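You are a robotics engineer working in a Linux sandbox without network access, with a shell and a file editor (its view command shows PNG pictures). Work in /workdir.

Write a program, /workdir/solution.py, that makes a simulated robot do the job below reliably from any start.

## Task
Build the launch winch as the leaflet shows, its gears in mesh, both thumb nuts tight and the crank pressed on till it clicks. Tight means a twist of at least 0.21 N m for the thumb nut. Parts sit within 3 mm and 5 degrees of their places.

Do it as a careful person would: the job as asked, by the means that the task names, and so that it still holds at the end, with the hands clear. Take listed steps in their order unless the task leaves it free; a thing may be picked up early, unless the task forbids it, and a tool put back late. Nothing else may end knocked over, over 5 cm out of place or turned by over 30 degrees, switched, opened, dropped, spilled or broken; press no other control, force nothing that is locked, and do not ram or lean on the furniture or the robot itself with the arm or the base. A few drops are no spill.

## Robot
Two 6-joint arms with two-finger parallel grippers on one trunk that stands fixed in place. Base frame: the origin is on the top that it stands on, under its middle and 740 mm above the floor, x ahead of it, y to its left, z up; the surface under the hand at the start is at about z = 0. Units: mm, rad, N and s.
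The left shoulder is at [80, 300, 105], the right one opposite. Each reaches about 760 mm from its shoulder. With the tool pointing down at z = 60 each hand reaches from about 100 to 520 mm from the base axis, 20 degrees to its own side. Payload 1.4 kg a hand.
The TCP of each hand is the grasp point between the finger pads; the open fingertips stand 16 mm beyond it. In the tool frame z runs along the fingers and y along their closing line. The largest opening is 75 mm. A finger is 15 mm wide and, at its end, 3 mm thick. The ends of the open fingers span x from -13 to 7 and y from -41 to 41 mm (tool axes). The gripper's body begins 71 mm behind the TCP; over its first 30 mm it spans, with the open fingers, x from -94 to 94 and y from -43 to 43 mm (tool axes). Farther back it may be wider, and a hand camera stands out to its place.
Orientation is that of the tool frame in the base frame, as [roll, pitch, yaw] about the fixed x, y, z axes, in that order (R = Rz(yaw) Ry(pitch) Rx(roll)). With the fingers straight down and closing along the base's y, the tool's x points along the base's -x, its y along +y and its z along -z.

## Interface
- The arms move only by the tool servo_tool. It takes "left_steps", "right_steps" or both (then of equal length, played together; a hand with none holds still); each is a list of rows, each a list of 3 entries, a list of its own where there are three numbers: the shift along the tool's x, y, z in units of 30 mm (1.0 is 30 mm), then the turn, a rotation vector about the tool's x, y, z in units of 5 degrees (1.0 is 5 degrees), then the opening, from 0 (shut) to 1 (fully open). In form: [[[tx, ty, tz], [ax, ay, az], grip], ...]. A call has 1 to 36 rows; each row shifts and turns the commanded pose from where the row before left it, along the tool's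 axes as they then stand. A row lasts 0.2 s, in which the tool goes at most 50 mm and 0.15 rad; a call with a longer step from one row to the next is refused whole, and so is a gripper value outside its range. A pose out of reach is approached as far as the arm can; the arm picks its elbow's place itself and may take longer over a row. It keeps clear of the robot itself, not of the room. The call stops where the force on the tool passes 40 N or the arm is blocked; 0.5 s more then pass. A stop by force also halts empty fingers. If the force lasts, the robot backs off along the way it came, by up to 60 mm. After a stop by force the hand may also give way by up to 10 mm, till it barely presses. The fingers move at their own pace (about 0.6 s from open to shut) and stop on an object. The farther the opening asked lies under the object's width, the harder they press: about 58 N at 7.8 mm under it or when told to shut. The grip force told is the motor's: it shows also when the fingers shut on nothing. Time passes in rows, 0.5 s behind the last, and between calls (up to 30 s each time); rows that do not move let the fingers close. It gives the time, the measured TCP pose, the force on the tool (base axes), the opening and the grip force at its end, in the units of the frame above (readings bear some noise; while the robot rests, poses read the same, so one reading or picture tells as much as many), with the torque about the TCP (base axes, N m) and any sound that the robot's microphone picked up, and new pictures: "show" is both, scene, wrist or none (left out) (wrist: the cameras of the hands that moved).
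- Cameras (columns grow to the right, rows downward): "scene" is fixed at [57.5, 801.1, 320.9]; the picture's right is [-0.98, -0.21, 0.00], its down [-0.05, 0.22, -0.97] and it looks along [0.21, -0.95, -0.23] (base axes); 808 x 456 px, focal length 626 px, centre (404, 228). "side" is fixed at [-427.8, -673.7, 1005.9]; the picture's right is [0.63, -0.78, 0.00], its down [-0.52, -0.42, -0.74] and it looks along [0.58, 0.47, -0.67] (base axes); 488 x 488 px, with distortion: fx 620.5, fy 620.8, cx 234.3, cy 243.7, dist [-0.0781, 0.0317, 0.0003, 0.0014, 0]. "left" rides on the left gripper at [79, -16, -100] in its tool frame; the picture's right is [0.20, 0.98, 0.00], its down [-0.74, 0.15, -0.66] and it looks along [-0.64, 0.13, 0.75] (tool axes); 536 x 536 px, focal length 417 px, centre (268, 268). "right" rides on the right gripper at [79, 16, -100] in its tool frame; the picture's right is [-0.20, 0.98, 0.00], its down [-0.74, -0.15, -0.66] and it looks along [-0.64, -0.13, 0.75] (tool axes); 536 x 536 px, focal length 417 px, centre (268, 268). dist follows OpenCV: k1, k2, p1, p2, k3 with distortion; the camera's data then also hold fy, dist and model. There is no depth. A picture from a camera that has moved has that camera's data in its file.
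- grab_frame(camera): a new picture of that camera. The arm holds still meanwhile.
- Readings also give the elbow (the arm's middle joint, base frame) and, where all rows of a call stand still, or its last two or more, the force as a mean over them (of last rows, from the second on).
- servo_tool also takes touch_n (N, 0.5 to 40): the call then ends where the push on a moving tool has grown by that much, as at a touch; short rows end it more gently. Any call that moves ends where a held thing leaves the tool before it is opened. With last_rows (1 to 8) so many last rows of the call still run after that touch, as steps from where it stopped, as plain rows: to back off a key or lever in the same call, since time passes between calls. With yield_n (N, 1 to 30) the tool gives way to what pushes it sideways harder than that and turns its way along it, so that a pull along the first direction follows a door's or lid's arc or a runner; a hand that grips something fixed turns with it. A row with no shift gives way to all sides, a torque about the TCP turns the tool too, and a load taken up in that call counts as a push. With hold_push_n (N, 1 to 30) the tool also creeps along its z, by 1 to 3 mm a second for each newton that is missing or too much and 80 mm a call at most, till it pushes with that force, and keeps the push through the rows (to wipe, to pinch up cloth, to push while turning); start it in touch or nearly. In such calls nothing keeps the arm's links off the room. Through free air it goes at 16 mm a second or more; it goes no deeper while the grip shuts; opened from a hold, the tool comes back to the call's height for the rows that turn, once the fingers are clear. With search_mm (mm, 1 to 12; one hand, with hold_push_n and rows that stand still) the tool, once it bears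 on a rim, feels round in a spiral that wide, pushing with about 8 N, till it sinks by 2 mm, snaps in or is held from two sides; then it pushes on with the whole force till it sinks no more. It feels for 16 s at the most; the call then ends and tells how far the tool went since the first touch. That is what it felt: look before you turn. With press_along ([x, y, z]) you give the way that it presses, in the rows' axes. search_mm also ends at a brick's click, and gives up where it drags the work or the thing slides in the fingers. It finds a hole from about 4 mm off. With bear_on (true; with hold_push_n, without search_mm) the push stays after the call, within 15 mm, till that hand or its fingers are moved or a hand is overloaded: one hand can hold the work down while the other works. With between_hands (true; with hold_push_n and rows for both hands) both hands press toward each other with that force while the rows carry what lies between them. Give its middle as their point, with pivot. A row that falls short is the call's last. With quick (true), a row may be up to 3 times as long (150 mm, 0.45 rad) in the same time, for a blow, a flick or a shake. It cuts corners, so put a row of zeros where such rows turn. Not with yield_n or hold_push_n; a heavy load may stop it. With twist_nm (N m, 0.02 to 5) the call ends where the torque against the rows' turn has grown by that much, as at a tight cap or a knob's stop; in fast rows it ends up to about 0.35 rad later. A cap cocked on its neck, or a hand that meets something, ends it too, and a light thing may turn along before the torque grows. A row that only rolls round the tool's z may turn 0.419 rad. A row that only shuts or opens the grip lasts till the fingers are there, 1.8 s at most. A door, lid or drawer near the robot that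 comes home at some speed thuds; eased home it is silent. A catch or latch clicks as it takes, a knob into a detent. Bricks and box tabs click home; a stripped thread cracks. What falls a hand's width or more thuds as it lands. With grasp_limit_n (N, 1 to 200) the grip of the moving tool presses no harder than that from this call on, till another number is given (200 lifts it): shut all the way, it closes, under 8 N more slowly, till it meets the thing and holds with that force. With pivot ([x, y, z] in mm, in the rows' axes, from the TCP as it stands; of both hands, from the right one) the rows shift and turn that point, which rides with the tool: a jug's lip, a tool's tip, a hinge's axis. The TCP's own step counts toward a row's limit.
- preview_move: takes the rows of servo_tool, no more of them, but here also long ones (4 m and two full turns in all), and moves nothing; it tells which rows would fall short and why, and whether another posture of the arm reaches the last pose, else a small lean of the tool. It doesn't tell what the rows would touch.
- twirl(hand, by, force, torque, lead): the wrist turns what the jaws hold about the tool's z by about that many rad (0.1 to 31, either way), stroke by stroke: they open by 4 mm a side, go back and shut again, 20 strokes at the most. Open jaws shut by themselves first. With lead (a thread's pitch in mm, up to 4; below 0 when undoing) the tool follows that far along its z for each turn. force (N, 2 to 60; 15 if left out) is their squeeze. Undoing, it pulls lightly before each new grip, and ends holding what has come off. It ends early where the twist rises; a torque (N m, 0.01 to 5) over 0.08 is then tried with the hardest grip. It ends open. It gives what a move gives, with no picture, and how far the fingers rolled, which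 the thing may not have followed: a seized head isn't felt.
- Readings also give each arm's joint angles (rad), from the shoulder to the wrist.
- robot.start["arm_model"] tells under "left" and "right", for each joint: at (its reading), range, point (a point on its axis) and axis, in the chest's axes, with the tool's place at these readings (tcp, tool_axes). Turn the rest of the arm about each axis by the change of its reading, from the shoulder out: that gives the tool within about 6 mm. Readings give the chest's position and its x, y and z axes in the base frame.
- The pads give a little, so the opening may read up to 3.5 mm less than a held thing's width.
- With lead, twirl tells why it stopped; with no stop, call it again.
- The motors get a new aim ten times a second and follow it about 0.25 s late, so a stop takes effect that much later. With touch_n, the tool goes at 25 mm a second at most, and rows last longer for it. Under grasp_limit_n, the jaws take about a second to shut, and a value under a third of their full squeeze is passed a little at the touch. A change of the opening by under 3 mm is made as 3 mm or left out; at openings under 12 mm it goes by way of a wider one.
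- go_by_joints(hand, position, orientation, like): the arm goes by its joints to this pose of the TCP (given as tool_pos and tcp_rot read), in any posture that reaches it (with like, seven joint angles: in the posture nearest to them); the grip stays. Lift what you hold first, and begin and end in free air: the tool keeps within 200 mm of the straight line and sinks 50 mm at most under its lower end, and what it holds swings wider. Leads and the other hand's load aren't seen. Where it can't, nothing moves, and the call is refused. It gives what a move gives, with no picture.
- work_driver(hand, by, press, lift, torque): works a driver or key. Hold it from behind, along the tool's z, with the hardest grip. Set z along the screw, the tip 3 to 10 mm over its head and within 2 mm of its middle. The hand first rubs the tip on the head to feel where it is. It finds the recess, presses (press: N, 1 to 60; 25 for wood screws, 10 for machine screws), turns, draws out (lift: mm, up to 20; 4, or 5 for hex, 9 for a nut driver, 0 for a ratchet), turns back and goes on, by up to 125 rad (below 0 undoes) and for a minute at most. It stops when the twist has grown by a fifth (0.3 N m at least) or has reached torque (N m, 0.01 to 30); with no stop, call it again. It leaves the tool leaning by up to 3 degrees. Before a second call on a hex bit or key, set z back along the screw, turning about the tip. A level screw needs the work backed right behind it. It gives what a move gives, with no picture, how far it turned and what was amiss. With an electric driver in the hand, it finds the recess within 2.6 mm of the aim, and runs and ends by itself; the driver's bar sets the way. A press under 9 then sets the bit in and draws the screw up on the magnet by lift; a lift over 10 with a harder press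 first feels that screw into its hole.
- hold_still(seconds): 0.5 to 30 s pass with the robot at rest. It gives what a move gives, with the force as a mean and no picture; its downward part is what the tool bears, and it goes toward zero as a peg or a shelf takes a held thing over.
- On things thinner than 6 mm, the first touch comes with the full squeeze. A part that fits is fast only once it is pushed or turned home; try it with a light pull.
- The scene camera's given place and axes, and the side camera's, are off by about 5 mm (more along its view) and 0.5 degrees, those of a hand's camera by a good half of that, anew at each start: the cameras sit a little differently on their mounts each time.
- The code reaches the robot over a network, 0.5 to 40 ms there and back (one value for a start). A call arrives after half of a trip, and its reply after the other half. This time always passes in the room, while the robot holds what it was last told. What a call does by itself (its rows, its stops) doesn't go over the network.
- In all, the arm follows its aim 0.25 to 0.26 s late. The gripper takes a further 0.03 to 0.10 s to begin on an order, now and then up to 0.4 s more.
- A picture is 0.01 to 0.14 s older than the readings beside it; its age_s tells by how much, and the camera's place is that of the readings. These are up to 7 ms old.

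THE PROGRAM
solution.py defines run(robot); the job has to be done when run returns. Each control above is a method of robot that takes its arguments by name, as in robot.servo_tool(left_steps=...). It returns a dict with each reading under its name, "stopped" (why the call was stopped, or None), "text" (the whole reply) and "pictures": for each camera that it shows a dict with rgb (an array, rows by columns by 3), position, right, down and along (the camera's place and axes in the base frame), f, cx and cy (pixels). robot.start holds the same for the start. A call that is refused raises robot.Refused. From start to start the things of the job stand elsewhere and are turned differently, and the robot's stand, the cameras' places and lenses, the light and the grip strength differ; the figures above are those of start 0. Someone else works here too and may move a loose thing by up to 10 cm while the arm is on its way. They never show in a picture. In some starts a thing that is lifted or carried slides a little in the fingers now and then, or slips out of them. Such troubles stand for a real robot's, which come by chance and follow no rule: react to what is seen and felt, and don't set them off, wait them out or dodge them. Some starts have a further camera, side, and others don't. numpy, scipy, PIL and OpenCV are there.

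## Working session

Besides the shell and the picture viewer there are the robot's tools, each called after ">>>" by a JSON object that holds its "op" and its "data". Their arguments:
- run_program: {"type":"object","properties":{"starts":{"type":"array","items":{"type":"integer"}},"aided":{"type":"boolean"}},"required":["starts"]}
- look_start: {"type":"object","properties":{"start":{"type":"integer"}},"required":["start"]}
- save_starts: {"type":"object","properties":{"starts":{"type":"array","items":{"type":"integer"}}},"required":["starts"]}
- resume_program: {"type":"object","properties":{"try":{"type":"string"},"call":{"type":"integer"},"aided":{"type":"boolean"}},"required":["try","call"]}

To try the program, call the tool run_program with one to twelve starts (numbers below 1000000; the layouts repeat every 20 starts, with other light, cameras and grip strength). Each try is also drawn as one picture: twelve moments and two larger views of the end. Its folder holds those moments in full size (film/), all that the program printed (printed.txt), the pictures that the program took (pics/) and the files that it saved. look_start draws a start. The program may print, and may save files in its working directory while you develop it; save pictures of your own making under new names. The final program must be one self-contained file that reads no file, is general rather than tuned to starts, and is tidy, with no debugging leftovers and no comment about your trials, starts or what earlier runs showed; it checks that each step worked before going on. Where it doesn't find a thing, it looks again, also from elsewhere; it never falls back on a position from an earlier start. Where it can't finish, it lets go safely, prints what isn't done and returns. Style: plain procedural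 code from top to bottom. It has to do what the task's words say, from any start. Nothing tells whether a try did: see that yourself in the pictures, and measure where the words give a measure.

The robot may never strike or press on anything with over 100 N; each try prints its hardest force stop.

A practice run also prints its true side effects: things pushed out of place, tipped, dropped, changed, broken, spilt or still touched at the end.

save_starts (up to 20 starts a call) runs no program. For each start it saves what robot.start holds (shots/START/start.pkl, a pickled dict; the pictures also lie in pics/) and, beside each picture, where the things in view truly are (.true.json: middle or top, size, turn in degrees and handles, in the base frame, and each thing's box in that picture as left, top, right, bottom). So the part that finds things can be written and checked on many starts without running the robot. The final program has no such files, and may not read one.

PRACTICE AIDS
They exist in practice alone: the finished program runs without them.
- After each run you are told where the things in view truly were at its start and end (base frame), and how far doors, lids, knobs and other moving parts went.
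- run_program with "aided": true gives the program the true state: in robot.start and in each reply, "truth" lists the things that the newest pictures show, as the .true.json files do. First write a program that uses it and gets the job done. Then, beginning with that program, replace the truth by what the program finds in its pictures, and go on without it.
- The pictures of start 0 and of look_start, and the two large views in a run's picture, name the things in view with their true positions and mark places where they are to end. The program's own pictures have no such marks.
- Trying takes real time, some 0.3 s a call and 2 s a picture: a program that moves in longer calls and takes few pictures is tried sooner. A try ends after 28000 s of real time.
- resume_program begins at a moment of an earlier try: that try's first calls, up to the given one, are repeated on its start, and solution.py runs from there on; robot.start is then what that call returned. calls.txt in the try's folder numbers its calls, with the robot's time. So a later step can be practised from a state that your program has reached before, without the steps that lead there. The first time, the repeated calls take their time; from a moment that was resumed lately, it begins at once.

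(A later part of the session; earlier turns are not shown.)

```bash
cd /workdir; head -42 runs/003_start0/printed.txt | cut -c1-150; ls runs/003_start0
```

```text
[ 300. -160.  130.] err [-1.2  0.  -1.2] [0.08 0.51 0.29] None [0.527, 0.192, 0.0, 1.602, 1.356, 1.566, -0.002] [1.0, 1.8, 0.9] 2.0
[ 300. -160.  130.] err [-1.3  0.5 -1.2] [0.13 0.41 0.4 ] None [0.529, 0.19, 0.0, 1.602, 1.354, 1.566, -0.002] [2.1, 0.9, 1.1] 2.7
[ 300. -160.  130.] err [-1.3  0.4 -1.2] [0.13 0.41 0.4 ] None [0.529, 0.19, 0.0, 1.602, 1.354, 1.566, -0.002] [1.7, 1.2, -1.3] 5.4
[ 301. -160.  130.] err [-1.7  1.1 -0.9] [0.16 0.36 0.4 ] None [0.531, 0.192, 0.0, 1.599, 1.354, 1.566, -0.002] [-0.7, -0.7, 0.2] 6.1
[ 302. -160.  130.] err [-2.2  0.6 -0.7] [0.22 0.26 0.29] None [0.527, 0.192, 0.0, 1.597, 1.354, 1.566, -0.002] [-2.1, -1.2, -1.3] 6.8
[ 303. -160.  130.] err [-0.8  0.8 -0.4] [0.28 0.16 0.11] None [0.524, 0.197, 0.0, 1.59, 1.354, 1.566, -0.002] [-0.9, -0.7, -2.4] 7.6
[ 304. -160.  130.] err [-1.2  1.5 -0.1] [0.33 0.06 0.11] None [0.524, 0.201, 0.0, 1.585, 1.354, 1.566, -0.002] [-0.3, -0.3, -0.3] 8.3
[ 305. -160.  130.] err [-1.3  1.  -0.7] [ 0.28  0.16 -0.  ] None [0.522, 0.204, 0.0, 1.583, 1.354, 1.566, -0.002] [-1.3, -0.1, -0.7] 9.0
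[ 304. -160.  130.] err [ 0.6  1.3 -0.4] [ 0.33  0.06 -0.  ] None [0.522, 0.206, 0.0, 1.58, 1.354, 1.566, -0.002] [0.3, -0.5, 0.2] 9.8
[ 303. -160.  130.] err [ 0.7  1.7 -0.6] [0.33 0.06 0.11] None [0.524, 0.204, 0.0, 1.581, 1.354, 1.566, -0.002] [0.8, -0.2, -0.5] 10.5
[ 302. -160.  130.] err [-0.2  0.8 -0.9] [0.19 0.31 0.11] None [0.524, 0.199, 0.0, 1.59, 1.354, 1.566, -0.002] [2.0, 1.2, 0.4] 11.2
[ 301. -160.  130.] err [-0.3  0.7 -0.6] [0.22 0.26 0.23] None [0.525, 0.195, 0.0, 1.593, 1.354, 1.566, -0.002] [0.9, 0.9, 0.6] 11.9
[ 300. -160.  130.] err [ 0.3  0.7 -0.4] [0.22 0.26 0.29] None [0.527, 0.194, 0.0, 1.595, 1.354, 1.566, -0.002] [1.4, 1.3, 1.6] 12.7
[ 299. -160.  130.] err [ 0.8  0.6 -0.1] [0.22 0.26 0.29] None [0.527, 0.19, 0.0, 1.597, 1.354, 1.566, -0.002] [2.3, 0.7, 0.3] 13.4
[ 298. -160.  130.] err [ 0.7  0.3 -0.8] [0.16 0.36 0.29] None [0.529, 0.188, 0.0, 1.602, 1.354, 1.566, -0.002] [1.7, 0.1, 0.9] 14.1
[ 297. -160.  130.] err [ 0.9  0.  -0.3] [0.16 0.36 0.4 ] None [0.529, 0.185, 0.0, 1.606, 1.354, 1.566, -0.002] [2.0, 0.2, 0.1] 14.8
[ 297. -159.  130.] err [-0.6 -0.4 -0.8] [0.08 0.38 0.63] None [0.532, 0.183, 0.0, 1.609, 1.354, 1.566, 0.0] [1.5, 0.3, 0.1] 15.5
[ 297. -158.  130.] err [-0.9 -0.6 -0.6] [0.08 0.38 0.63] None [0.536, 0.183, 0.0, 1.607, 1.354, 1.566, 0.002] [-0.3, 0.0, -0.7] 16.3
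[ 297. -157.  130.] err [-1.3 -0.3 -0.8] [0.11 0.33 0.63] None [0.539, 0.183, 0.0, 1.607, 1.354, 1.566, 0.007] [0.6, 0.0, -0.6] 17.0
[ 297. -156.  130.] err [-1.  -1.  -0.6] [0.11 0.33 0.63] None [0.541, 0.185, 0.0, 1.606, 1.354, 1.566, 0.007] [-1.7, -0.9, -0.9] 17.7
[ 297. -155.  130.] err [ 0.  -0.1  0.7] [0.33 0.06 0.63] None [0.545, 0.187, 0.0, 1.597, 1.354, 1.566, 0.01] [-1.6, -1.8, -0.4] 18.4
[ 297. -156.  130.] err [0.2 0.2 0.9] [0.33 0.06 0.4 ] None [0.541, 0.187, 0.0, 1.597, 1.354, 1.566, 0.01] [0.4, 0.0, -0.2] 19.2
[ 297. -157.  130.] err [0.3 0.6 0.3] [0.33 0.06 0.29] None [0.539, 0.187, 0.0, 1.599, 1.354, 1.566, 0.01] [-0.2, -0.8, 0.1] 19.9
[ 297. -158.  130.] err [-0.3  1.  -0.1] [0.17 0.23 0.29] None [0.539, 0.185, 0.0, 1.602, 1.354, 1.566, 0.01] [1.6, 1.5, 0.9] 20.6
[ 297. -159.  130.] err [-0.3  0.7 -0.8] [0.19 0.31 0.06] None [0.534, 0.185, 0.0, 1.606, 1.354, 1.566, 0.009] [0.0, 0.6, 0.8] 21.3
[ 297. -160.  130.] err [-0.4  1.6 -0.8] [0.19 0.31 0.06] None [0.534, 0.185, 0.0, 1.606, 1.354, 1.566, 0.009] [2.2, 0.5, 0.1] 22.1
[ 297. -161.  130.] err [-0.3  1.6 -0.1] [ 0.14  0.28 -0.12] None [0.532, 0.182, 0.0, 1.609, 1.354, 1.566, 0.009] [1.5, 1.7, 0.8] 22.8
[ 297. -162.  130.] err [-0.3  1.9  0.1] [ 0.2   0.18 -0.17] None [0.529, 0.18, 0.0, 1.609, 1.354, 1.566, 0.009] [1.0, 1.0, 1.6] 23.5
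[ 297. -163.  130.] err [-0.6  1.2  0.1] [ 0.22  0.26 -0.4 ] None [0.525, 0.176, 0.0, 1.614, 1.354, 1.566, 0.009] [0.5, 1.2, 0.7] 24.2
[ 297. -163.  131.] err [-1.1  1.  -1.1] [ 0.14  0.41 -0.4 ] None [0.525, 0.176, 0.0, 1.616, 1.354, 1.566, 0.009] [-0.6, 0.6, 0.7] 24.9
[ 297. -163.  132.] err [-0.7  1.2 -1.6] [ 0.16  0.36 -0.4 ] None [0.524, 0.175, 0.0, 1.614, 1.354, 1.566, 0.009] [0.0, -0.3, -1.9] 25.7
[ 297. -163.  133.] err [-0.8  1.2 -2.7] [ 0.22  0.26 -0.4 ] None [0.524, 0.175, 0.0, 1.613, 1.354, 1.566, 0.009] [-1.0, 0.9, -0.5] 26.4
[ 297. -163.  134.] err [-0.2  0.6 -2.6] [ 0.28  0.16 -0.52] None [0.522, 0.173, 0.0, 1.611, 1.358, 1.566, 0.007] [0.9, 0.8, -0.3] 27.1
[ 297. -163.  135.] err [ 0.2  0.8 -1.6] [ 0.34  0.06 -0.4 ] None [0.522, 0.175, 0.0, 1.602, 1.363, 1.566, 0.007] [0.6, 0.1, -0.5] 27.9
[ 297. -163.  134.] err [ 0.2  0.8 -0.7] [ 0.34  0.06 -0.4 ] None [0.522, 0.175, 0.0, 1.602, 1.363, 1.566, 0.007] [0.9, -0.1, 0.4] 28.6
[ 297. -163.  133.] err [-0.3  0.5 -0.5] [ 0.28  0.16 -0.4 ] None [0.522, 0.175, 0.0, 1.606, 1.361, 1.566, 0.007] [1.1, 1.4, 0.7] 29.3
[ 297. -163.  132.] err [-0.4  0.5  0.4] [ 0.28  0.16 -0.4 ] None [0.522, 0.175, 0.0, 1.606, 1.361, 1.566, 0.007] [0.7, 1.2, 0.8] 30.0
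[ 297. -163.  131.] err [-0.6  0.   0.3] [ 0.19  0.31 -0.52] None [0.522, 0.175, 0.0, 1.611, 1.36, 1.566, 0.007] [-0.3, 0.1, 0.8] 30.8
[ 297. -163.  130.] err [-0.6 -0.1 -0.2] [ 0.19  0.31 -0.52] None [0.522, 0.175, 0.0, 1.618, 1.353, 1.566, 0.005] [1.3, 0.3, 0.4] 31.5
[ 297. -163.  129.] err [-0.7  0.   0. ] [ 0.19  0.31 -0.52] None [0.522, 0.175, 0.0, 1.62, 1.351, 1.566, 0.005] [0.2, 0.8, 0.2] 32.2
[ 297. -163.  128.] err [-0.7  0.2  0.3] [ 0.16  0.36 -0.4 ] None [0.522, 0.175, 0.0, 1.623, 1.347, 1.566, 0.005] [0.3, 1.5, 0.1] 32.9
[ 297. -163.  127.] err [-0.8 -0.1  0.9] [ 0.16  0.36 -0.4 ] None [0.522, 0.175, 0.0, 1.625, 1.346, 1.566, 0.005] [0.8, 1.0, 0.9] 33.6
calls.txt
film
film.png
log.pkl
pics
printed.txt
solution.py
```

```bash
cd /workdir; cat > kin.py <<'EOF'
import numpy as np, cv2, pickle
from scipy.spatial.transform import Rotation as Rot
np.set_printoptions(suppress=True, linewidth=200)
DOWN = np.diag([-1., 1., -1.])
def rotv(v):
    return cv2.Rodrigues(np.asarray(v, float))[0]
def logr(R):
    return Rot.from_matrix(R).as_rotvec()
def mk(R, p):
    T = np.eye(4); T[:3, :3] = R; T[:3, 3] = p
    return T
def inv(T):
    return mk(T[:3, :3].T, -T[:3, :3].T @ T[:3, 3])
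def app(T, P):
    return np.asarray(P, float) @ T[:3, :3].T + T[:3, 3]
def ori(yaw=0, pitch=0):
    return rotv([0, 0, np.radians(yaw)]) @ rotv([0, -np.radians(pitch), 0]) @ DOWN
def tool(r, h):
    return mk(Rot.from_euler('xyz', r[h+'_tcp_rot']).as_matrix(), r[h+'_tool_pos'])
def campose(p):
    R = np.array([p['right'], p['down'], p['along']]).T
    U, _, V = np.linalg.svd(R)
    return mk(U @ V, p['position'])
J = [0, 1, 3, 4, 5, 6]
def make_arm(start, h):
    m = start['arm_model'][h]
    C = mk(np.array(start['chest axes']).T, start['chest position'])
    R = np.array(m['tool_axes']).T
    U, _, V = np.linalg.svd(R)
    ax = np.array(m['axis'])[J] @ C[:3, :3].T
    return dict(at=np.array(m['at'])[J], rng=np.array(m['range'])[J], pt=app(C, np.array(m['point'])[J]),
                ax=ax/np.linalg.norm(ax, axis=1)[:, None], T=C @ mk(U @ V, m['tcp']))
def fk(a, q, full=False):
    T = np.eye(4); P = []; A = []
    for i in range(6):
        P.append(app(T, a['pt'][i])); A.append(T[:3, :3] @ a['ax'][i])
        R = rotv(a['ax'][i]*(q[i]-a['at'][i]))
        T = T @ mk(R, a['pt'][i]-R @ a['pt'][i])
    T = T @ a['T']
    return (T, np.array(P), np.array(A)) if full else T
def ik(a, T, q=None):
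    q = a['at'].copy() if q is None else q.copy()
    for it in range(40):
        F, P, A = fk(a, q, True)
        e = np.r_[T[:3, 3]-F[:3, 3], 200*logr(T[:3, :3] @ F[:3, :3].T)]
        if np.linalg.norm(e) < 0.01: return q
        Jm = np.vstack([np.cross(A, F[:3, 3]-P).T, 200*A.T])
        d = np.linalg.solve(Jm.T @ Jm+25*np.eye(6), Jm.T @ e)
        q += d*min(1, 0.5/np.abs(d).max())
    return None
def margin(a, q):
    return -1 if q is None else min((q-a['rng'][:, 0]).min(), (a['rng'][:, 1]-q).min())
def joints(r, h):
    return np.array(r[h+'_joint angles'])[J]
def rows_to(T0, T1, g, step=25., ang=0.1):
    p0, R0, p1, R1 = T0[:3, 3], T0[:3, :3], T1[:3, 3], T1[:3, :3]
    rv = logr(R0.T @ R1)
    n = int(max(1, np.ceil(np.linalg.norm(p1-p0)/step), np.ceil(np.linalg.norm(rv)/ang)))
    return [[((R0 @ rotv(rv*i/n)).T @ (p1-p0)/n/30).tolist(), (np.degrees(rv/n)/5).tolist(), g] for i in range(n)]
EOF
python3 -c "
from kin import *
for i in range(0,20,3):
    s=pickle.load(open(f'shots/{i}/start.pkl','rb'))
    print(i,s['chest position'],s['chest axes'],s['left_tool_pos'],s['right_tool_pos'])
    for h in ('left','right'):
        X=inv(tool(s,h))@campose(s['pictures'][h]); print('   ',X[:3,3].round(1),X[:3,2].round(3),X[:3,0].round(3),s['pictures'][h]['f'],s['pictures'][h]['cx'],s['pictures'][h].keys() if i==0 else '')
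s,log=pickle.load(open('runs/003_start0/log.pkl','rb'))
a=make_arm(s,'right')
for h,p,R,r in log[::10]:
    E=inv(tool(r,h))@fk(a,joints(r,h)); print(E[:3,3].round(2),np.degrees(logr(E[:3,:3])).round(2), (joints(r,h)-ik(a,mk(R,p))).round(4))
for pitch in (0,10,20,30,45):
  for yaw in ((0,60,110) if pitch==0 else (0,)):
    o=[]
    for z in (20,60,100,130,160,200):
        rs=[r for r in range(60,700,10) if margin(a,ik(a,mk(ori(yaw,pitch),[60+r,-300,z])))>0.03]
        o.append((z,min(rs),max(rs)) if rs else None)
    print(pitch,yaw,o)
"

```

```text
0 [-0.1, 0.0, 105.0] [[1.0, 0.0, 0.0], [0.0, 1.0, 0.0], [0.0, 0.0, 1.0]] [399.5, 296.6, 133.5] [399.3, -296.8, 130.8]
    [ 78.8 -16.8 -99.9] [-0.642  0.135  0.755] [ 0.204  0.979 -0.001] 417.2 268.0 dict_keys(['position', 'right', 'down', 'along', 'f', 'cx', 'cy', 'age_s', 'rgb'])
    [  79.9   16.3 -100.2] [-0.642 -0.132  0.755] [-0.203  0.979 -0.001] 417.2 268.0 dict_keys(['position', 'right', 'down', 'along', 'f', 'cx', 'cy', 'age_s', 'rgb'])
3 [0.1, -0.1, 105.0] [[1.0, 0.0, 0.0], [0.0, 1.0, 0.0], [0.0, 0.0, 1.0]] [399.2, 296.4, 131.1] [399.4, -296.4, 130.4]
    [  78.2  -16.2 -100. ] [-0.643  0.132  0.754] [0.204 0.979 0.002] 417.2 268.0 
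    [  78.5   14.8 -100.2] [-0.643 -0.133  0.754] [-0.202  0.979  0.001] 417.2 268.0 
6 [-0.1, 0.0, 104.8] [[1.0, 0.0, 0.0], [0.0, 1.0, 0.0], [0.0, 0.0, 1.0]] [399.6, 296.8, 130.4] [399.1, -297.0, 130.7]
    [  78.8  -16.6 -100.1] [-0.642  0.133  0.755] [0.204 0.979 0.001] 417.2 268.0 
    [  79.4   16.5 -100. ] [-0.643 -0.133  0.754] [-0.202  0.979  0.   ] 417.2 268.0 
9 [-0.0, -0.1, 105.0] [[1.0, 0.0, 0.0], [0.0, 1.0, 0.0], [0.0, 0.0, 1.0]] [399.1, 296.7, 116.6] [399.6, -297.2, 130.9]
    [ 79.1 -16.1 -99.5] [-0.643  0.133  0.754] [0.203 0.979 0.   ] 417.2 268.0 
    [ 78.2  16.9 -99.8] [-0.643 -0.133  0.754] [-0.204  0.979 -0.001] 417.2 268.0 
12 [-0.0, -0.2, 105.0] [[1.0, 0.0, 0.0], [0.0, 1.0, 0.0], [0.0, 0.0, 1.0]] [399.6, 296.6, 130.0] [399.4, -297.0, 130.5]
    [ 79.  -16.1 -99.8] [-0.643  0.133  0.754] [0.202 0.979 0.   ] 417.2 268.0 
    [  78.6   17.4 -100. ] [-0.644 -0.133  0.754] [-0.202  0.979 -0.   ] 417.2 268.0 
15 [0.0, -0.1, 105.0] [[1.0, 0.0, 0.0], [0.0, 1.0, 0.0], [0.0, 0.0, 1.0]] [399.3, 295.9, 130.2] [399.3, -297.0, 130.8]
    [  78.2  -15.9 -100.1] [-0.641  0.134  0.756] [ 0.204  0.979 -0.001] 417.2 268.0 
    [  78.1   15.6 -100.2] [-0.642 -0.132  0.755] [-0.201  0.98   0.   ] 417.2 268.0 
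18 [0.1, -0.1, 104.9] [[1.0, 0.0, 0.0], [0.0, 1.0, 0.0], [0.0, 0.0, 1.0]] [399.2, 296.4, 130.8] [399.9, -297.0, 131.0]
    [  78.7  -15.9 -100.1] [-0.643  0.134  0.754] [ 0.202  0.979 -0.001] 417.2 268.0 
    [ 77.7  16.6 -99.8] [-0.643 -0.133  0.755] [-0.203  0.979 -0.001] 417.2 268.0 
[ 0.28 -0.19  0.25] [ 0.05  0.08 -0.02] [-0.0004  0.0025  0.0042  0.0016 -0.0047 -0.0058]
[-0.19 -0.21 -0.04] [ 0.05 -0.1  -0.03] [-0.0003  0.0028  0.0003 -0.0017 -0.0047 -0.0027]
[-0.27  0.21 -0.09] [ 0.05 -0.09 -0.03] [-0.0005 -0.0024 -0.0009 -0.0004 -0.0047 -0.012 ]
[-0.03 -0.23  0.08] [ 0.05 -0.15  0.09] [-0.      0.0011  0.0055 -0.0054 -0.0047  0.0086]
[-0.09 -0.08  0.16] [ 0.05 -0.04 -0.03] [-0.002   0.0015 -0.0017  0.0036 -0.0047  0.0046]
[-0.41  0.19  0.23] [-0.01 -0.04 -0.03] [-0.      0.0015  0.0013  0.0025 -0.0047  0.0086]
0 0 [(20, 60, 460), (60, 60, 440), (100, 60, 400), (130, 90, 360), (160, 150, 300), None]
0 60 [(20, 60, 480), (60, 60, 460), (100, 60, 420), (130, 100, 380), (160, 170, 320), None]
0 110 [(20, 60, 520), (60, 60, 490), (100, 100, 460), (130, 140, 420), (160, 200, 360), None]
10 0 [(20, 60, 500), (60, 60, 490), (100, 60, 470), (130, 70, 440), (160, 100, 410), (200, 180, 330)]
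20 0 [(20, 60, 550), (60, 60, 530), (100, 60, 520), (130, 60, 500), (160, 80, 480), (200, 120, 430)]
30 0 [(20, 60, 590), (60, 60, 580), (100, 60, 560), (130, 60, 550), (160, 70, 530), (200, 90, 500)]
45 0 [(20, 130, 660), (60, 110, 650), (100, 80, 630), (130, 60, 620), (160, 60, 600), (200, 60, 580)]
```

```bash
cd /workdir; cat > exp1.py <<'EOF'
def run(robot):
    r = robot.start
    arms = {h: make_arm(r, h) for h in ('left', 'right')}
    cmd = {h: tool(r, h) for h in arms}
    X = {h: inv(tool(r, h)) @ campose(r['pictures'][h]) for h in arms}
    home = dict(cmd)
    log = []
    def go(h, T, g=1.0, show='wrist', tag=''):
        nonlocal r
        rows = rows_to(cmd[h], T, g)
        rows += [[[0,0,0],[0,0,0],g]]*2
        for i in range(0, len(rows), 36):
            r = robot.servo_tool(**{h+'_steps': rows[i:i+36]}, show=show if i+36 >= len(rows) else 'none')
        cmd[h] = T
        if show != 'none': log.append((tag, h, T, r))
        E = inv(T) @ tool(r, h)
        if np.abs(E[:3,3]).max() > 5 or r['stopped']: print(tag, E[:3,3].round(1), r['stopped'])
    def view(h, P, yaw, pitch, dist, px=(268, 140), zmin=115):
        R = ori(yaw, pitch)
        d = np.array([(px[0]-268)/417.2, (px[1]-268)/417.2, 1]); d *= dist/np.linalg.norm(d)
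        T = mk(R, np.array(P)-R @ app(X[h], d))
        if T[2,3] < zmin or margin(arms[h], ik(arms[h], T)) < 0.04 or T[0,3] > 450: return None
        return T
    th = {}
    for t in r['truth']: th.setdefault(t['name'], []).append(t)
    c = np.array(th['winch frame'][0]['centre'], float); c[2] = 30
    rng = np.random.default_rng(1)
    for h, sg in (('right', 1), ('left', -1)):
        Ts = []
        while len(Ts) < 22:
            yaw = sg*rng.uniform(-40, 120)
            T = view(h, c+[rng.uniform(-20, 40), rng.uniform(-70, 70), 0], yaw, rng.uniform(-5, 25), rng.uniform(190, 300), zmin=125)
            if T is not None: Ts.append((sg*yaw, T))
        Ts.sort(key=lambda a: a[0])
        for _, T in Ts: go(h, T, tag='frame')
        T = home[h].copy(); go(h, T, show='none')
        for n, ts in th.items():
            for t in ts:
                if 'size' not in t or n in ('winch frame', 'winch board', 'winch leaflet'): continue
                P = np.array(t['centre'], float)
                if sg*(P[1]-c[1]) > 0 or (n == 'steel axle' and t is not ts[1]): continue
                az = np.degrees(np.arctan2(P[1]+sg*300, P[0]-60))
                low = 60 if P[0] > 340 else 115
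                for dy, pitch in ((0, 0), (sg*70, 0), (0, 30)):
                    for dist in range(150, 300, 10):
                        T = view(h, P, az+dy, pitch, dist, zmin=max(low, t['foot_top_z'][1]+35))
                        if T is not None:
                            M = cmd[h].copy(); M[2,3] = max(M[2,3], 120); go(h, M, show='none')
                            M = T.copy(); M[2,3] = max(M[2,3], 120); go(h, M, show='none')
                            go(h, T, tag=n); break
        M = cmd[h].copy(); M[2,3] = max(M[2,3], 120); go(h, M, show='none')
        go(h, home[h], show='none')
    pickle.dump((robot.start, log), open('log.pkl', 'wb'))
EOF
cat kin.py exp1.py > solution.py
```

```text
(no output)
```

>>> {"op": "run_program", "data": {"starts": [0,12], "aided": true}}

```text
start 0: the program ran to its end; ended at 266 s after 140 calls; force stops 1, the hardest at 40 N; side effects: none; picture: runs/004_start0/film.png
truly, at the start (base frame, mm): steel axle middle [225.0, 190.0, 44.0], turned -90.0 degrees; steel axle middle [225.0, 154.0, 44.0], turned -90.0 degrees; steel axle middle [225.0, 118.0, 44.0], turned -90.0 degrees; pinion shaft middle [226.0, 253.0, 51.0], turned 113.0 degrees; short spacer middle [279.0, -307.0, 14.0], turned 7.0 degrees; double gear middle [438.0, -292.0, 32.0], turned -101.0 degrees; double gear middle [374.0, 253.0, 27.0], turned 85.0 degrees; drum gear middle [300.0, -240.0, 23.0], turned -80.0 degrees; bridge plate middle [408.0, -60.0, 23.0], turned -90.0 degrees; thumb nut middle [355.0, 77.0, 16.0], turned 159.0 degrees; thumb nut middle [407.0, -364.0, 16.0], turned -155.0 degrees; winch crank middle [430.0, 119.0, 19.0], turned -155.0 degrees; duster middle [281.0, 464.0, 18.0], its own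 corners [[375.0, 516.0, 5.0], [372.0, 429.0, 10.0], [190.0, 457.0, 1.0], [243.0, 550.0, 1.0]], 25% lying open; winch frame middle [285.0, -60.0, 51.0], turned -90.0 degrees; winch board middle [320.0, -60.0, 11.0], turned -90.0 degrees; teal t-shirt middle [293.0, -561.0, 32.0], its own corners (two of the hem, then the upper outer ends) [[214.0, -565.0, 1.0], [286.0, -557.0, 1.0], [342.0, -659.0, 1.0], [238.0, -484.0, 1.0]], the middle of its top edge [377.0, -583.0, 5.0], 21% lying open
truly, at the end (base frame, mm): steel axle middle [225.0, 190.0, 44.0], turned -90.0 degrees; steel axle middle [225.0, 154.0, 44.0], turned -90.0 degrees; steel axle middle [225.0, 118.0, 44.0], turned -90.0 degrees; pinion shaft middle [226.0, 253.0, 51.0], turned 113.0 degrees; short spacer middle [279.0, -307.0, 14.0], turned 7.0 degrees; tall spacer middle [236.0, -255.0, 18.0], turned -154.0 degrees; double gear middle [438.0, -292.0, 32.0], turned -101.0 degrees; double gear middle [374.0, 253.0, 27.0], turned 84.0 degrees; drum gear middle [300.0, -240.0, 23.0], turned -80.0 degrees; bridge plate middle [408.0, -60.0, 23.0], turned -90.0 degrees; thumb nut middle [355.0, 77.0, 16.0], turned 159.0 degrees; thumb nut middle [407.0, -364.0, 16.0], turned -155.0 degrees; winch crank middle [430.0, 119.0, 19.0], turned -155.0 degrees; winch board middle [320.0, -60.0, 11.0], turned -90.0 degrees; winch frame middle [285.0, -60.0, 51.0], turned -90.0 degrees; winch leaflet middle [589.0, -48.0, 133.0], turned -90.0 degrees
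 [-11.6  -2.6   6.4] None
short spacer [-13.9  -2.3   2.5] None
 [-16.4  -2.3   3.8] None
 [ 1.9 52.7 18.9] None
double gear [ 9.8 51.1 21.4] None
 [ 5.3 52.2 18.8] None
 [-44.9  25.5  21.3] None
double gear [-42.5  27.3  21. ] None
 [-43.7  24.3  21.5] None
 [14.6 45.4 12.5] None
double gear [13.8 44.2  8.8] None
 [11.7 45.7 13.4] None
 [ 8.5 18.  10. ] None
drum gear [ 8.5 18.  10. ] None
 [ 8.5 18.   9.9] None
 [-15.2  13.1  11.3] None
drum gear [-15.2  13.1  11.3] None
 [-15.2  13.1  11.3] None
 [10.8  5.  -0.1] None
drum gear [10.1  4.6 -1.6] None
 [11.   4.1 -0. ] None
 [-52.9  54.4  29.2] None
bridge plate [-47.2  63.9  28. ] None
 [-53.2  53.4  28. ] None
 [40.6 67.3 11. ] None
bridge plate [44.3 66.3 -0.2] None
 [37.4 66.5 12.5] None
 [-5.3 53.4 12.8] None
thumb nut [-0.7 49.9 13.2] None
 [-3.8 53.5 12.9] None
 [-47.2  18.6  15.2] None
thumb nut [-43.9  19.6  11.5] None
 [-47.6  18.3  15.8] None
 [ 3.8 48.4 12.4] None
thumb nut [ 4.  41.4  8.7] None
 [ 0.2 45.7 14.5] None
 [ 2.7 44.7 16. ] None
 [-5.5 -0.6  0.6] None
pinion shaft [-5.6 -0.5  0.7] None
 [-5.6 -0.5  0.7] None
 [ -8.3 -40.4   9.6] None
double gear [ -3.2 -37.9   9. ] None
 [ -5.9 -39.8  12.4] None
 [-36.5 -11.4  13. ] None
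double gear [-34.8 -12.   10.5] None
 [-37.1  -9.8  14.6] None
 [  0.8 -35.2  10.7] None
double gear [  3.2 -32.3   8.1] None
 [ -1.5 -34.4  12.2] None
 [ 26.3 -69.3  21.1] None
bridge plate [ 24.7 -68.3   1.8] stopped in row 5 (left hand): the force on the tool passed its limit at 40 N (the readings are from after the stop); the commanded pose is now the measured one
 [ 21.3 -68.6   5.4] None
 [-13.3 -69.3   6.9] None
thumb nut [ -7.4 -67.1   8.9] None
 [ -8.3 -67.8   7.1] None
 [-62.8 -19.5   9. ] None
thumb nut [-63.  -19.6   7. ] None
 [-64.9 -17.7   9.8] None
 [ -0.9 -62.8  11. ] None
thumb nut [ -4.1 -61.6   8.9] None
 [ -6.4 -61.6  12.2] None
 [ -1.2 -86.    6.9] None
winch crank [  0.8 -85.6   8.2] None
 [  1.3 -84.4   6.8] None
 [-76.4 -34.7  10.1] None
winch crank [-79.3 -31.7   7.5] None
 [-77.1 -33.3  11. ] None
 [  7.8 -78.4   8.4] None
winch crank [  4.3 -80.7  10.1] None
 [  5.7 -79.6  10. ] None
 [ -4.  -72.2  16.6] None

start 12: the program ran to its end; ended at 253 s after 137 calls; force stops 3, the hardest at 45 N; side effects: none; picture: runs/004_start12/film.png
truly, at the start (base frame, mm): steel axle middle [225.0, 190.0, 44.0], turned -90.0 degrees; steel axle middle [225.0, 154.0, 44.0], turned -90.0 degrees; steel axle middle [225.0, 118.0, 44.0], turned -90.0 degrees; pinion shaft middle [128.0, 190.0, 42.0], turned 40.0 degrees; short spacer middle [229.0, -258.0, 14.0], turned 85.0 degrees; tall spacer middle [241.0, -220.0, 18.0], turned 161.0 degrees; double gear middle [456.0, -372.0, 32.0], turned -77.0 degrees; double gear middle [320.0, 214.0, 27.0], turned 56.0 degrees; drum gear middle [300.0, -240.0, 23.0], turned -80.0 degrees; bridge plate middle [408.0, -60.0, 23.0], turned -90.0 degrees; thumb nut middle [452.0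, -5.0, 16.0], turned -180.0 degrees; thumb nut middle [292.0, -351.0, 16.0], turned 127.0 degrees; winch crank middle [370.0, 97.0, 19.0], turned -34.0 degrees; duster middle [281.0, 464.0, 18.0], its own corners [[375.0, 516.0, 5.0], [372.0, 429.0, 10.0], [190.0, 457.0, 1.0], [243.0, 550.0, 1.0]], 25% lying open; winch frame middle [285.0, -60.0, 51.0], turned -90.0 degrees; winch board middle [320.0, -60.0, 11.0], turned -90.0 degrees
truly, at the end (base frame, mm): steel axle middle [225.0, 190.0, 44.0], turned -90.0 degrees; steel axle middle [225.0, 154.0, 44.0], turned -90.0 degrees; steel axle middle [225.0, 118.0, 44.0], turned -90.0 degrees; pinion shaft middle [128.0, 190.0, 42.0], turned 40.0 degrees; short spacer middle [229.0, -258.0, 14.0], turned 85.0 degrees; tall spacer middle [241.0, -220.0, 18.0], turned 161.0 degrees; double gear middle [456.0, -372.0, 32.0], turned -77.0 degrees; double gear middle [320.0, 214.0, 27.0], turned 56.0 degrees; drum gear middle [269.0, -285.0, 23.0], turned -80.0 degrees; bridge plate middle [408.0, -60.0, 23.0], turned -90.0 degrees; thumb nut middle [452.0, -5.0, 16.0], turned -180.0 degrees; thumb nut middle [292.0, -351.0, 16.0], turned 127.0 degrees; winch crank middle [370.0, 97.0, 19.0], turned -34.0 degrees; winch frame middle [285.0, -60.0, 51.0], turned -90.0 degrees; winch board middle [320.0, -60.0, 11.0], turned -90.0 degrees; winch leaflet middle [601.0, -62.0, 133.0], turned -90.0 degrees
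one
short spacer [-23.7  -4.9  13.2] None
 [-23.6  -4.9  13.3] None
 [-13.5  28.5  19.3] None
tall spacer [-13.5  28.5  18.3] None
 [-13.7  28.6  18.8] None
 [-34.9  -5.4  18.6] None
tall spacer [-34.2  -4.3  18.6] None
 [-33.8  -4.5  19.5] None
 [-12.7   0.3  13.5] None
tall spacer [-13.4   0.3  12.3] None
 [-12.7  -0.   13.6] None
 [ -2.2 120.5  33.1] None
double gear [ -0.6 114.8  30.7] None
 [ -2.9 120.   35.6] None
 [-18.   50.8  23. ] None
drum gear [-17.9  50.8  23. ] None
 [-17.8  50.9  23. ] None
 [-56.2   0.5  23.6] None
drum gear [-56.4   0.5  23.7] None
 [-56.4   0.5  23.6] None
 [-10.5  28.2  20.4] None
drum gear [-10.7  27.7  19.9] None
 [-10.5  27.5  21.7] None
 [-88.8  65.6  58.8] None
bridge plate [-80.1  72.7  27.4] stopped in row 5 (right hand): the force on the tool passed its limit at 40 N (the readings are from after the stop); the commanded pose is now the measured one
 [-83.8  69.1  50.8] None
 [65.3 97.8 21.2] None
bridge plate [46.2 92.4 -1.7] stopped in row 4 (right hand): the force on the tool passed its limit at 40 N (the readings are from after the stop); the commanded pose is now the measured one
 [38.5 96.9  3.5] None
 [ -3.6  43.3 -25.9] None
thumb nut [ -2.6  42.8 -27.2] None
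 [ -4.4  43.  -26.4] None
 [-43.9   8.2 -27.8] None
thumb nut [-41.6  10.4 -28. ] None
 [-43.4   9.1 -27.2] None
 [-20.   19.5 -26.7] None
thumb nut [-20.   19.5 -26.6] None
 [-20.6  20.5 -24.8] None
 [17.7 66.9 -5.5] None
 [-15.9   2.5   5.9] None
pinion shaft [-16.1   2.4   5.6] None
 [-15.7   0.8   6.1] None
 [ -16.4 -106.1    7.2] None
double gear [ -16.2 -105.9    6.5] None
 [ -16.2 -105.8    7.3] None
 [-104.3  -19.6    7.4] None
double gear [-103.5  -19.7    7.4] None
 [-103.6  -19.8    8.2] None
 [-15.3 -78.9  11.5] None
double gear [-15.6 -78.2  11.9] None
 [-16.  -79.1  13.7] None
 [  64.2 -153.3   26.7] None
bridge plate [  64.5 -143.6    3.3] None
 [  63.8 -152.2   27.3] None
 [  58.7 -149.9   23.5] None
thumb nut [  46.2 -145.4  -13.1] stopped in row 5 (left hand): the force on the tool passed its limit at 45 N (the readings are from after the stop); the commanded pose is now the measured one
 [  45.2 -150.6  -12.1] None
 [  17.2 -128.7   -1. ] None
winch crank [  20.6 -123.8   -0.7] None
 [  20.1 -127.6   -1.3] None
 [-106.4  -66.5    3.7] None
winch crank [-102.7  -64.     2. ] None
 [-107.8  -63.5    3.5] None
 [  17.8 -116.5   -7.9] None
winch crank [  15.3 -111.8   -9.9] None
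 [  16.7 -117.3   -5.9] None
 [  10.  -123.2  -22. ] None
```

```bash
cd /workdir; ls runs; df -h . | tail -1
```

```text
002_start0
003_start0
004_start0
004_start12
/dev/vda        252G  1.7G   80G   3% /
```

```bash
cd /workdir; python3 -c "
from kin import *
s,log=pickle.load(open('runs/004_start0/log.pkl','rb'))
A={h:make_arm(s,h) for h in ('left','right')}
for i,(tag,h,T,r) in enumerate(log[:45]):
    E=tool(r,h)@inv(T)
    if i<26 or i>36: print(i,tag,h,T[:3,3].round(),(tool(r,h)[:3,3]-T[:3,3]).round(1),np.degrees(logr(E[:3,:3])).round(1),joints(r,h),[l for l in r['text'].split('\n') if not l.startswith(('left','right','chest','clock','truth'))])
"; head -5 runs/004_start0/printed.txt
```

```text
0 frame right [298. -95. 134.] [ 0.8  1.  -1. ] [0.4 0.2 0.7] [0.635 0.187 1.576 1.333 1.663 1.145] []
1 frame right [282. -90. 155.] [ 2.3  0.1 -0.8] [-0.4 -0.5 -0.4] [0.62  0.211 1.477 1.457 1.566 1.11 ] []
2 frame right [265.  20. 137.] [-2.2  2.1  0.9] [0.4 0.4 0.5] [1.056 0.419 1.246 1.452 1.934 1.513] []
3 frame right [246. -53. 141.] [ 1.1 -0.2 -0.8] [-0.4 -0.1 -0.7] [0.927 0.126 1.607 1.335 1.826 1.267] []
4 frame right [200. -90. 159.] [-1.7  0.5 -0.9] [ 0.1  0.5 -0.7] [ 1.014 -0.129  1.798  1.307  1.826  0.986] []
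5 frame right [189. -38. 172.] [ 1.4  1.1 -0.4] [ 0.1 -0.3  0.4] [1.127 0.045 1.576 1.37  1.824 1.033] []
6 frame right [186. -41. 179.] [ 0.   1.9 -1.4] [0.2 0.4 0.4] [1.155 0.017 1.583 1.374 1.854 1.033] []
7 frame right [257. -99. 148.] [-0.4 -0.6 -0.8] [-0.3  0.2 -0.9] [ 0.834 -0.084  1.806  1.147  1.799  0.668] []
8 frame right [223.  -1. 166.] [-0.   1.1 -0.4] [0.2 0.1 0.5] [1.094 0.197 1.429 1.312 1.819 0.885] []
9 frame right [ 256. -105.  134.] [ 0.9 -0.8 -0.3] [-0.1 -0.4 -0.9] [0.733 0.113 1.66  1.307 1.602 0.419] []
10 frame right [274. -59. 146.] [-3.7 -2.3 -1.6] [-0.5  0.6  0.5] [0.852 0.112 1.614 1.18  1.688 0.436] []
11 frame right [230. -56. 173.] [ 0.6 -1.   0.7] [ 0.2 -0.5  0.2] [0.925 0.164 1.442 1.428 1.625 0.44 ] []
12 frame right [284. -64. 126.] [ 0.2 -2.2  0.9] [-0.2 -0.2 -0.5] [0.775 0.387 1.356 1.417 1.571 0.234] []
13 frame right [265. -77. 130.] [ 0.2 -0.5  0.7] [-0.2  0.5 -0.4] [0.794 0.271 1.492 1.368 1.573 0.234] []
14 frame right [222. -82. 151.] [-1.1 -0.4 -0.7] [-0.2  0.6 -0.6] [ 0.937 -0.117  1.826  1.131  1.628  0.197] []
15 frame right [297. -48. 146.] [ 1.2 -0.3  1.1] [ 0.1 -0.7 -0.7] [ 0.826  0.361  1.292  1.375  1.567 -0.103] []
16 frame right [256. -67. 173.] [-1.4 -1.1 -0.4] [-0.7  0.1 -0.6] [ 0.878  0.089  1.527  1.299  1.52  -0.234] []
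17 frame right [275. -73. 130.] [-1.4  1.4  0.3] [ 0.5  0.1 -0.5] [ 0.88   0.387  1.356  1.471  1.593 -0.344] []
18 frame right [ 256. -164.  169.] [-2.1 -0.7 -1.3] [-0.7  0.2 -0.8] [ 0.524 -0.265  1.878  1.25   1.262 -0.817] []
19 frame right [ 289. -125.  126.] [-2.6  0.2  0.1] [-0.   0.1  0.6] [ 0.632 -0.042  1.85   1.101  1.342 -0.757] []
20 frame right [280. -64. 140.] [ 0.3  1.7 -0.2] [ 0.4 -0.3  0.7] [ 0.864  0.248  1.475  1.316  1.508 -0.565] []
21 frame right [290. -51. 145.] [ 0.4 -0.7 -0.1] [-0.8  0.2 -0.5] [ 0.824  0.197  1.515  1.211  1.426 -0.574] []
22 short spacer right [ 268. -304.  124.] [-1.3  2.  -0.3] [0.5 0.3 0. ] [-0.019 -0.079  1.906  1.318  1.562  0.01 ] []
23 short spacer right [ 272. -317.  124.] [ 0.9  0.3 -1. ] [ 0.3 -0.1 -0.9] [ 0.103 -0.157  1.976  1.319  1.566 -1.072] []
24 short spacer right [ 198. -300.  116.] [13.2 -2.8  4.8] [-3.3  5.7 14.5] [-0.009 -0.719  2.314  1.127  1.52  -0.232] []
25 double gear right [ 447. -293.   96.] [-10.9  50.8 -21.4] [-3.   4.  14.1] [ 0.182  0.695  1.103  1.417  1.62  -0.082] []
37 frame left [262. -67. 130.] [-0.1  1.8  0.4] [ 0.2 -0.2  0.7] [1.093 0.534 1.105 1.37  1.871 1.133] []
38 frame left [285. -18. 132.] [ 1.8 -0.4  0.7] [-0.2 -0.6  0.4] [0.888 0.564 1.061 1.471 1.616 0.833] []
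39 frame left [222. -64. 153.] [-2.9  2.  -3.5] [ 0.5  0.8 -0.4] [1.182 0.45  1.155 1.396 1.857 1.08 ] []
40 frame left [263. -52. 142.] [1.1 0.3 0.1] [-0.4 -0.6  0.5] [1.019 0.559 1.018 1.454 1.719 0.944] []
41 frame left [188. -35. 173.] [-1.8  0.6 -2.8] [0.1 0.6 0.3] [1.232 0.264 1.328 1.346 1.819 0.873] []
42 frame left [204.  35. 173.] [-0.4 -1.1 -1.3] [ 0.5 -0.3  0.4] [1.087 0.063 1.559 1.295 1.733 0.579] []
43 frame left [253. -43. 128.] [-2.6 -0.2 -0.8] [0.1 0.9 0.2] [1.093 0.257 1.531 0.972 1.745 0.429] []
44 frame left [293.  -6. 149.] [ 1.8 -0.1  0.3] [-0.3 -0.6  0.8] [0.911 0.522 1.049 1.435 1.59  0.119] []
 [-11.6  -2.6   6.4] None
short spacer [-13.9  -2.3   2.5] None
 [-16.4  -2.3   3.8] None
 [ 1.9 52.7 18.9] None
double gear [ 9.8 51.1 21.4] None
```

```bash
cd /workdir; python3 -c "
from kin import *
s,log=pickle.load(open('runs/004_start0/log.pkl','rb'))
print([(i,t[0]) for i,t in enumerate(log) if t[0]!='frame'])
ims=[np.ascontiguousarray(log[i][3]['pictures'][log[i][1]]['rgb'][::-1,::-1,::-1]) for i in (1,7,12,15,17,21)]
cv2.imwrite('v/a.png',np.vstack([np.hstack(ims[:3]),np.hstack(ims[3:])]))
print(log[12][3]['truth'][:2])
"
```

```text
[(22, 'short spacer'), (23, 'short spacer'), (24, 'short spacer'), (25, 'double gear'), (26, 'double gear'), (27, 'double gear'), (28, 'drum gear'), (29, 'drum gear'), (30, 'drum gear'), (31, 'bridge plate'), (32, 'bridge plate'), (33, 'thumb nut'), (34, 'thumb nut'), (35, 'thumb nut'), (58, 'steel axle'), (59, 'steel axle'), (60, 'steel axle'), (61, 'pinion shaft'), (62, 'pinion shaft'), (63, 'pinion shaft'), (64, 'double gear'), (65, 'double gear'), (66, 'double gear'), (67, 'bridge plate'), (68, 'thumb nut'), (69, 'thumb nut'), (70, 'thumb nut'), (71, 'winch crank'), (72, 'winch crank'), (73, 'winch crank')]
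[{'name': 'steel axle', 'centre': [225.0, 190.0, 44.0], 'size': [10.0, 10.0, 70.0], 'yaw': -90.0, 'tilt': 0, 'foot_top_z': [9.0, 79.0]}, {'name': 'steel axle', 'centre': [225.0, 154.0, 44.0], 'size': [10.0, 10.0, 70.0], 'yaw': -90.0, 'tilt': 0, 'foot_top_z': [9.0, 79.0]}]
```

View /workdir/v/a.png

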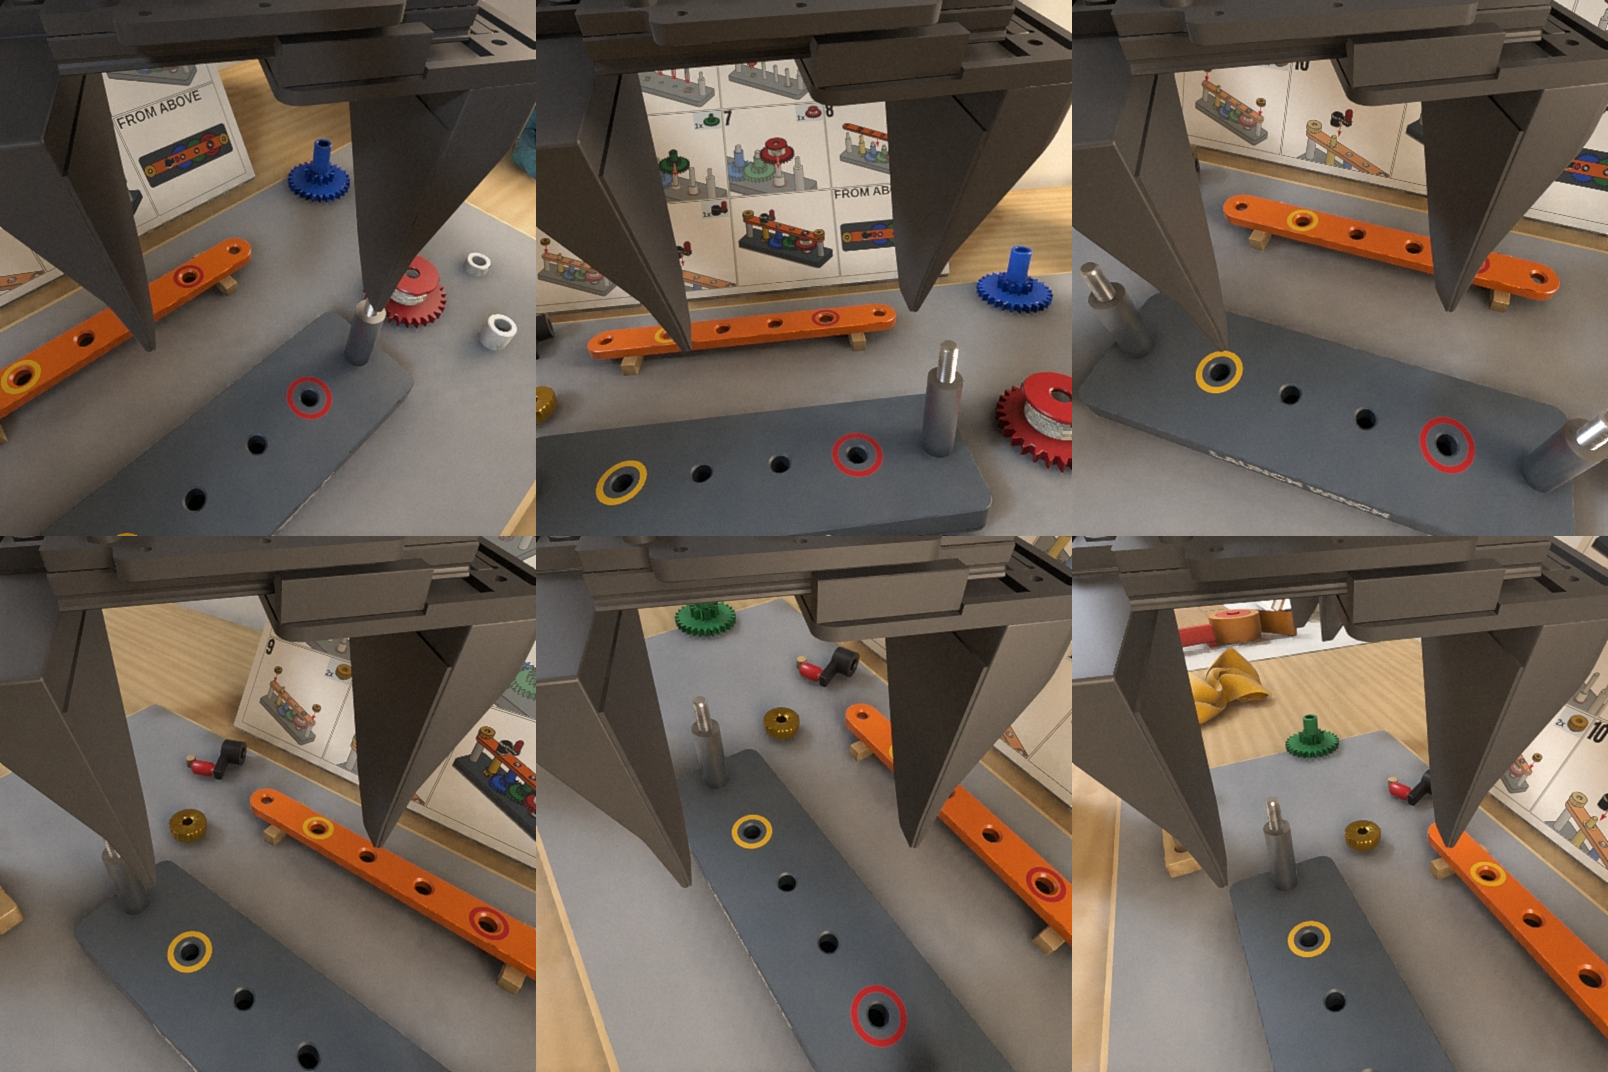

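```bash
cd /workdir; python3 -c "
from kin import *
out=[]
for run in ('004_start0','004_start12'):
  s,log=pickle.load(open(f'runs/{run}/log.pkl','rb'))
  best={}
  for i,(tag,h,T,r) in enumerate(log):
    for t in r['truth']:
        if 'box' in t and t['name'] in ('steel axle','pinion shaft','short spacer','tall spacer','double gear','drum gear','thumb nut','winch crank'):
            b=t['box']
            if min(b)>3 and max(b)<532: best.setdefault((t['name'],t['size'][2]),[]).append(((b[2]-b[0])*(b[3]-b[1]),i,h,b))
  for k,v in best.items():
    v.sort(reverse=True)
    print(k,[(a,i) for a,i,h,b in v[:3]])
    for a,i,h,b in v[:2]:
        im=log[i][3]['pictures'][h]['rgb']; c=((b[0]+b[2])/2,(b[1]+b[3])/2); w=int(max(b[2]-b[0],b[3]-b[1])*1.15)+4
        m=cv2.resize(cv2.getRectSubPix(im,(w,w),c),(300,300),interpolation=cv2.INTER_CUBIC)[::-1,::-1,::-1].copy()
        cv2.putText(m,f'{run[9:]}:{i}',(2,12),0,.45,(255,255,0)); out.append(m)
while len(out)%6: out.append(out[0]*0)
cv2.imwrite('v/a.png',np.vstack([np.hstack(out[i:i+6]) for i in range(0,len(out),6)]))
print(len(out)); print([t for t in log[5][3]['truth'] if 'box' in t][:2])
"
```

```text
Traceback (most recent call last):
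  File "<string>", line 20, in <module>
    cv2.imwrite('v/a.png',np.vstack([np.hstack(out[i:i+6]) for i in range(0,len(out),6)]))
                          ~~~~~~~~~^^^^^^^^^^^^^^^^^^^^^^^^^^^^^^^^^^^^^^^^^^^^^^^^^^^^^^
ValueError: need at least one array to concatenate
```

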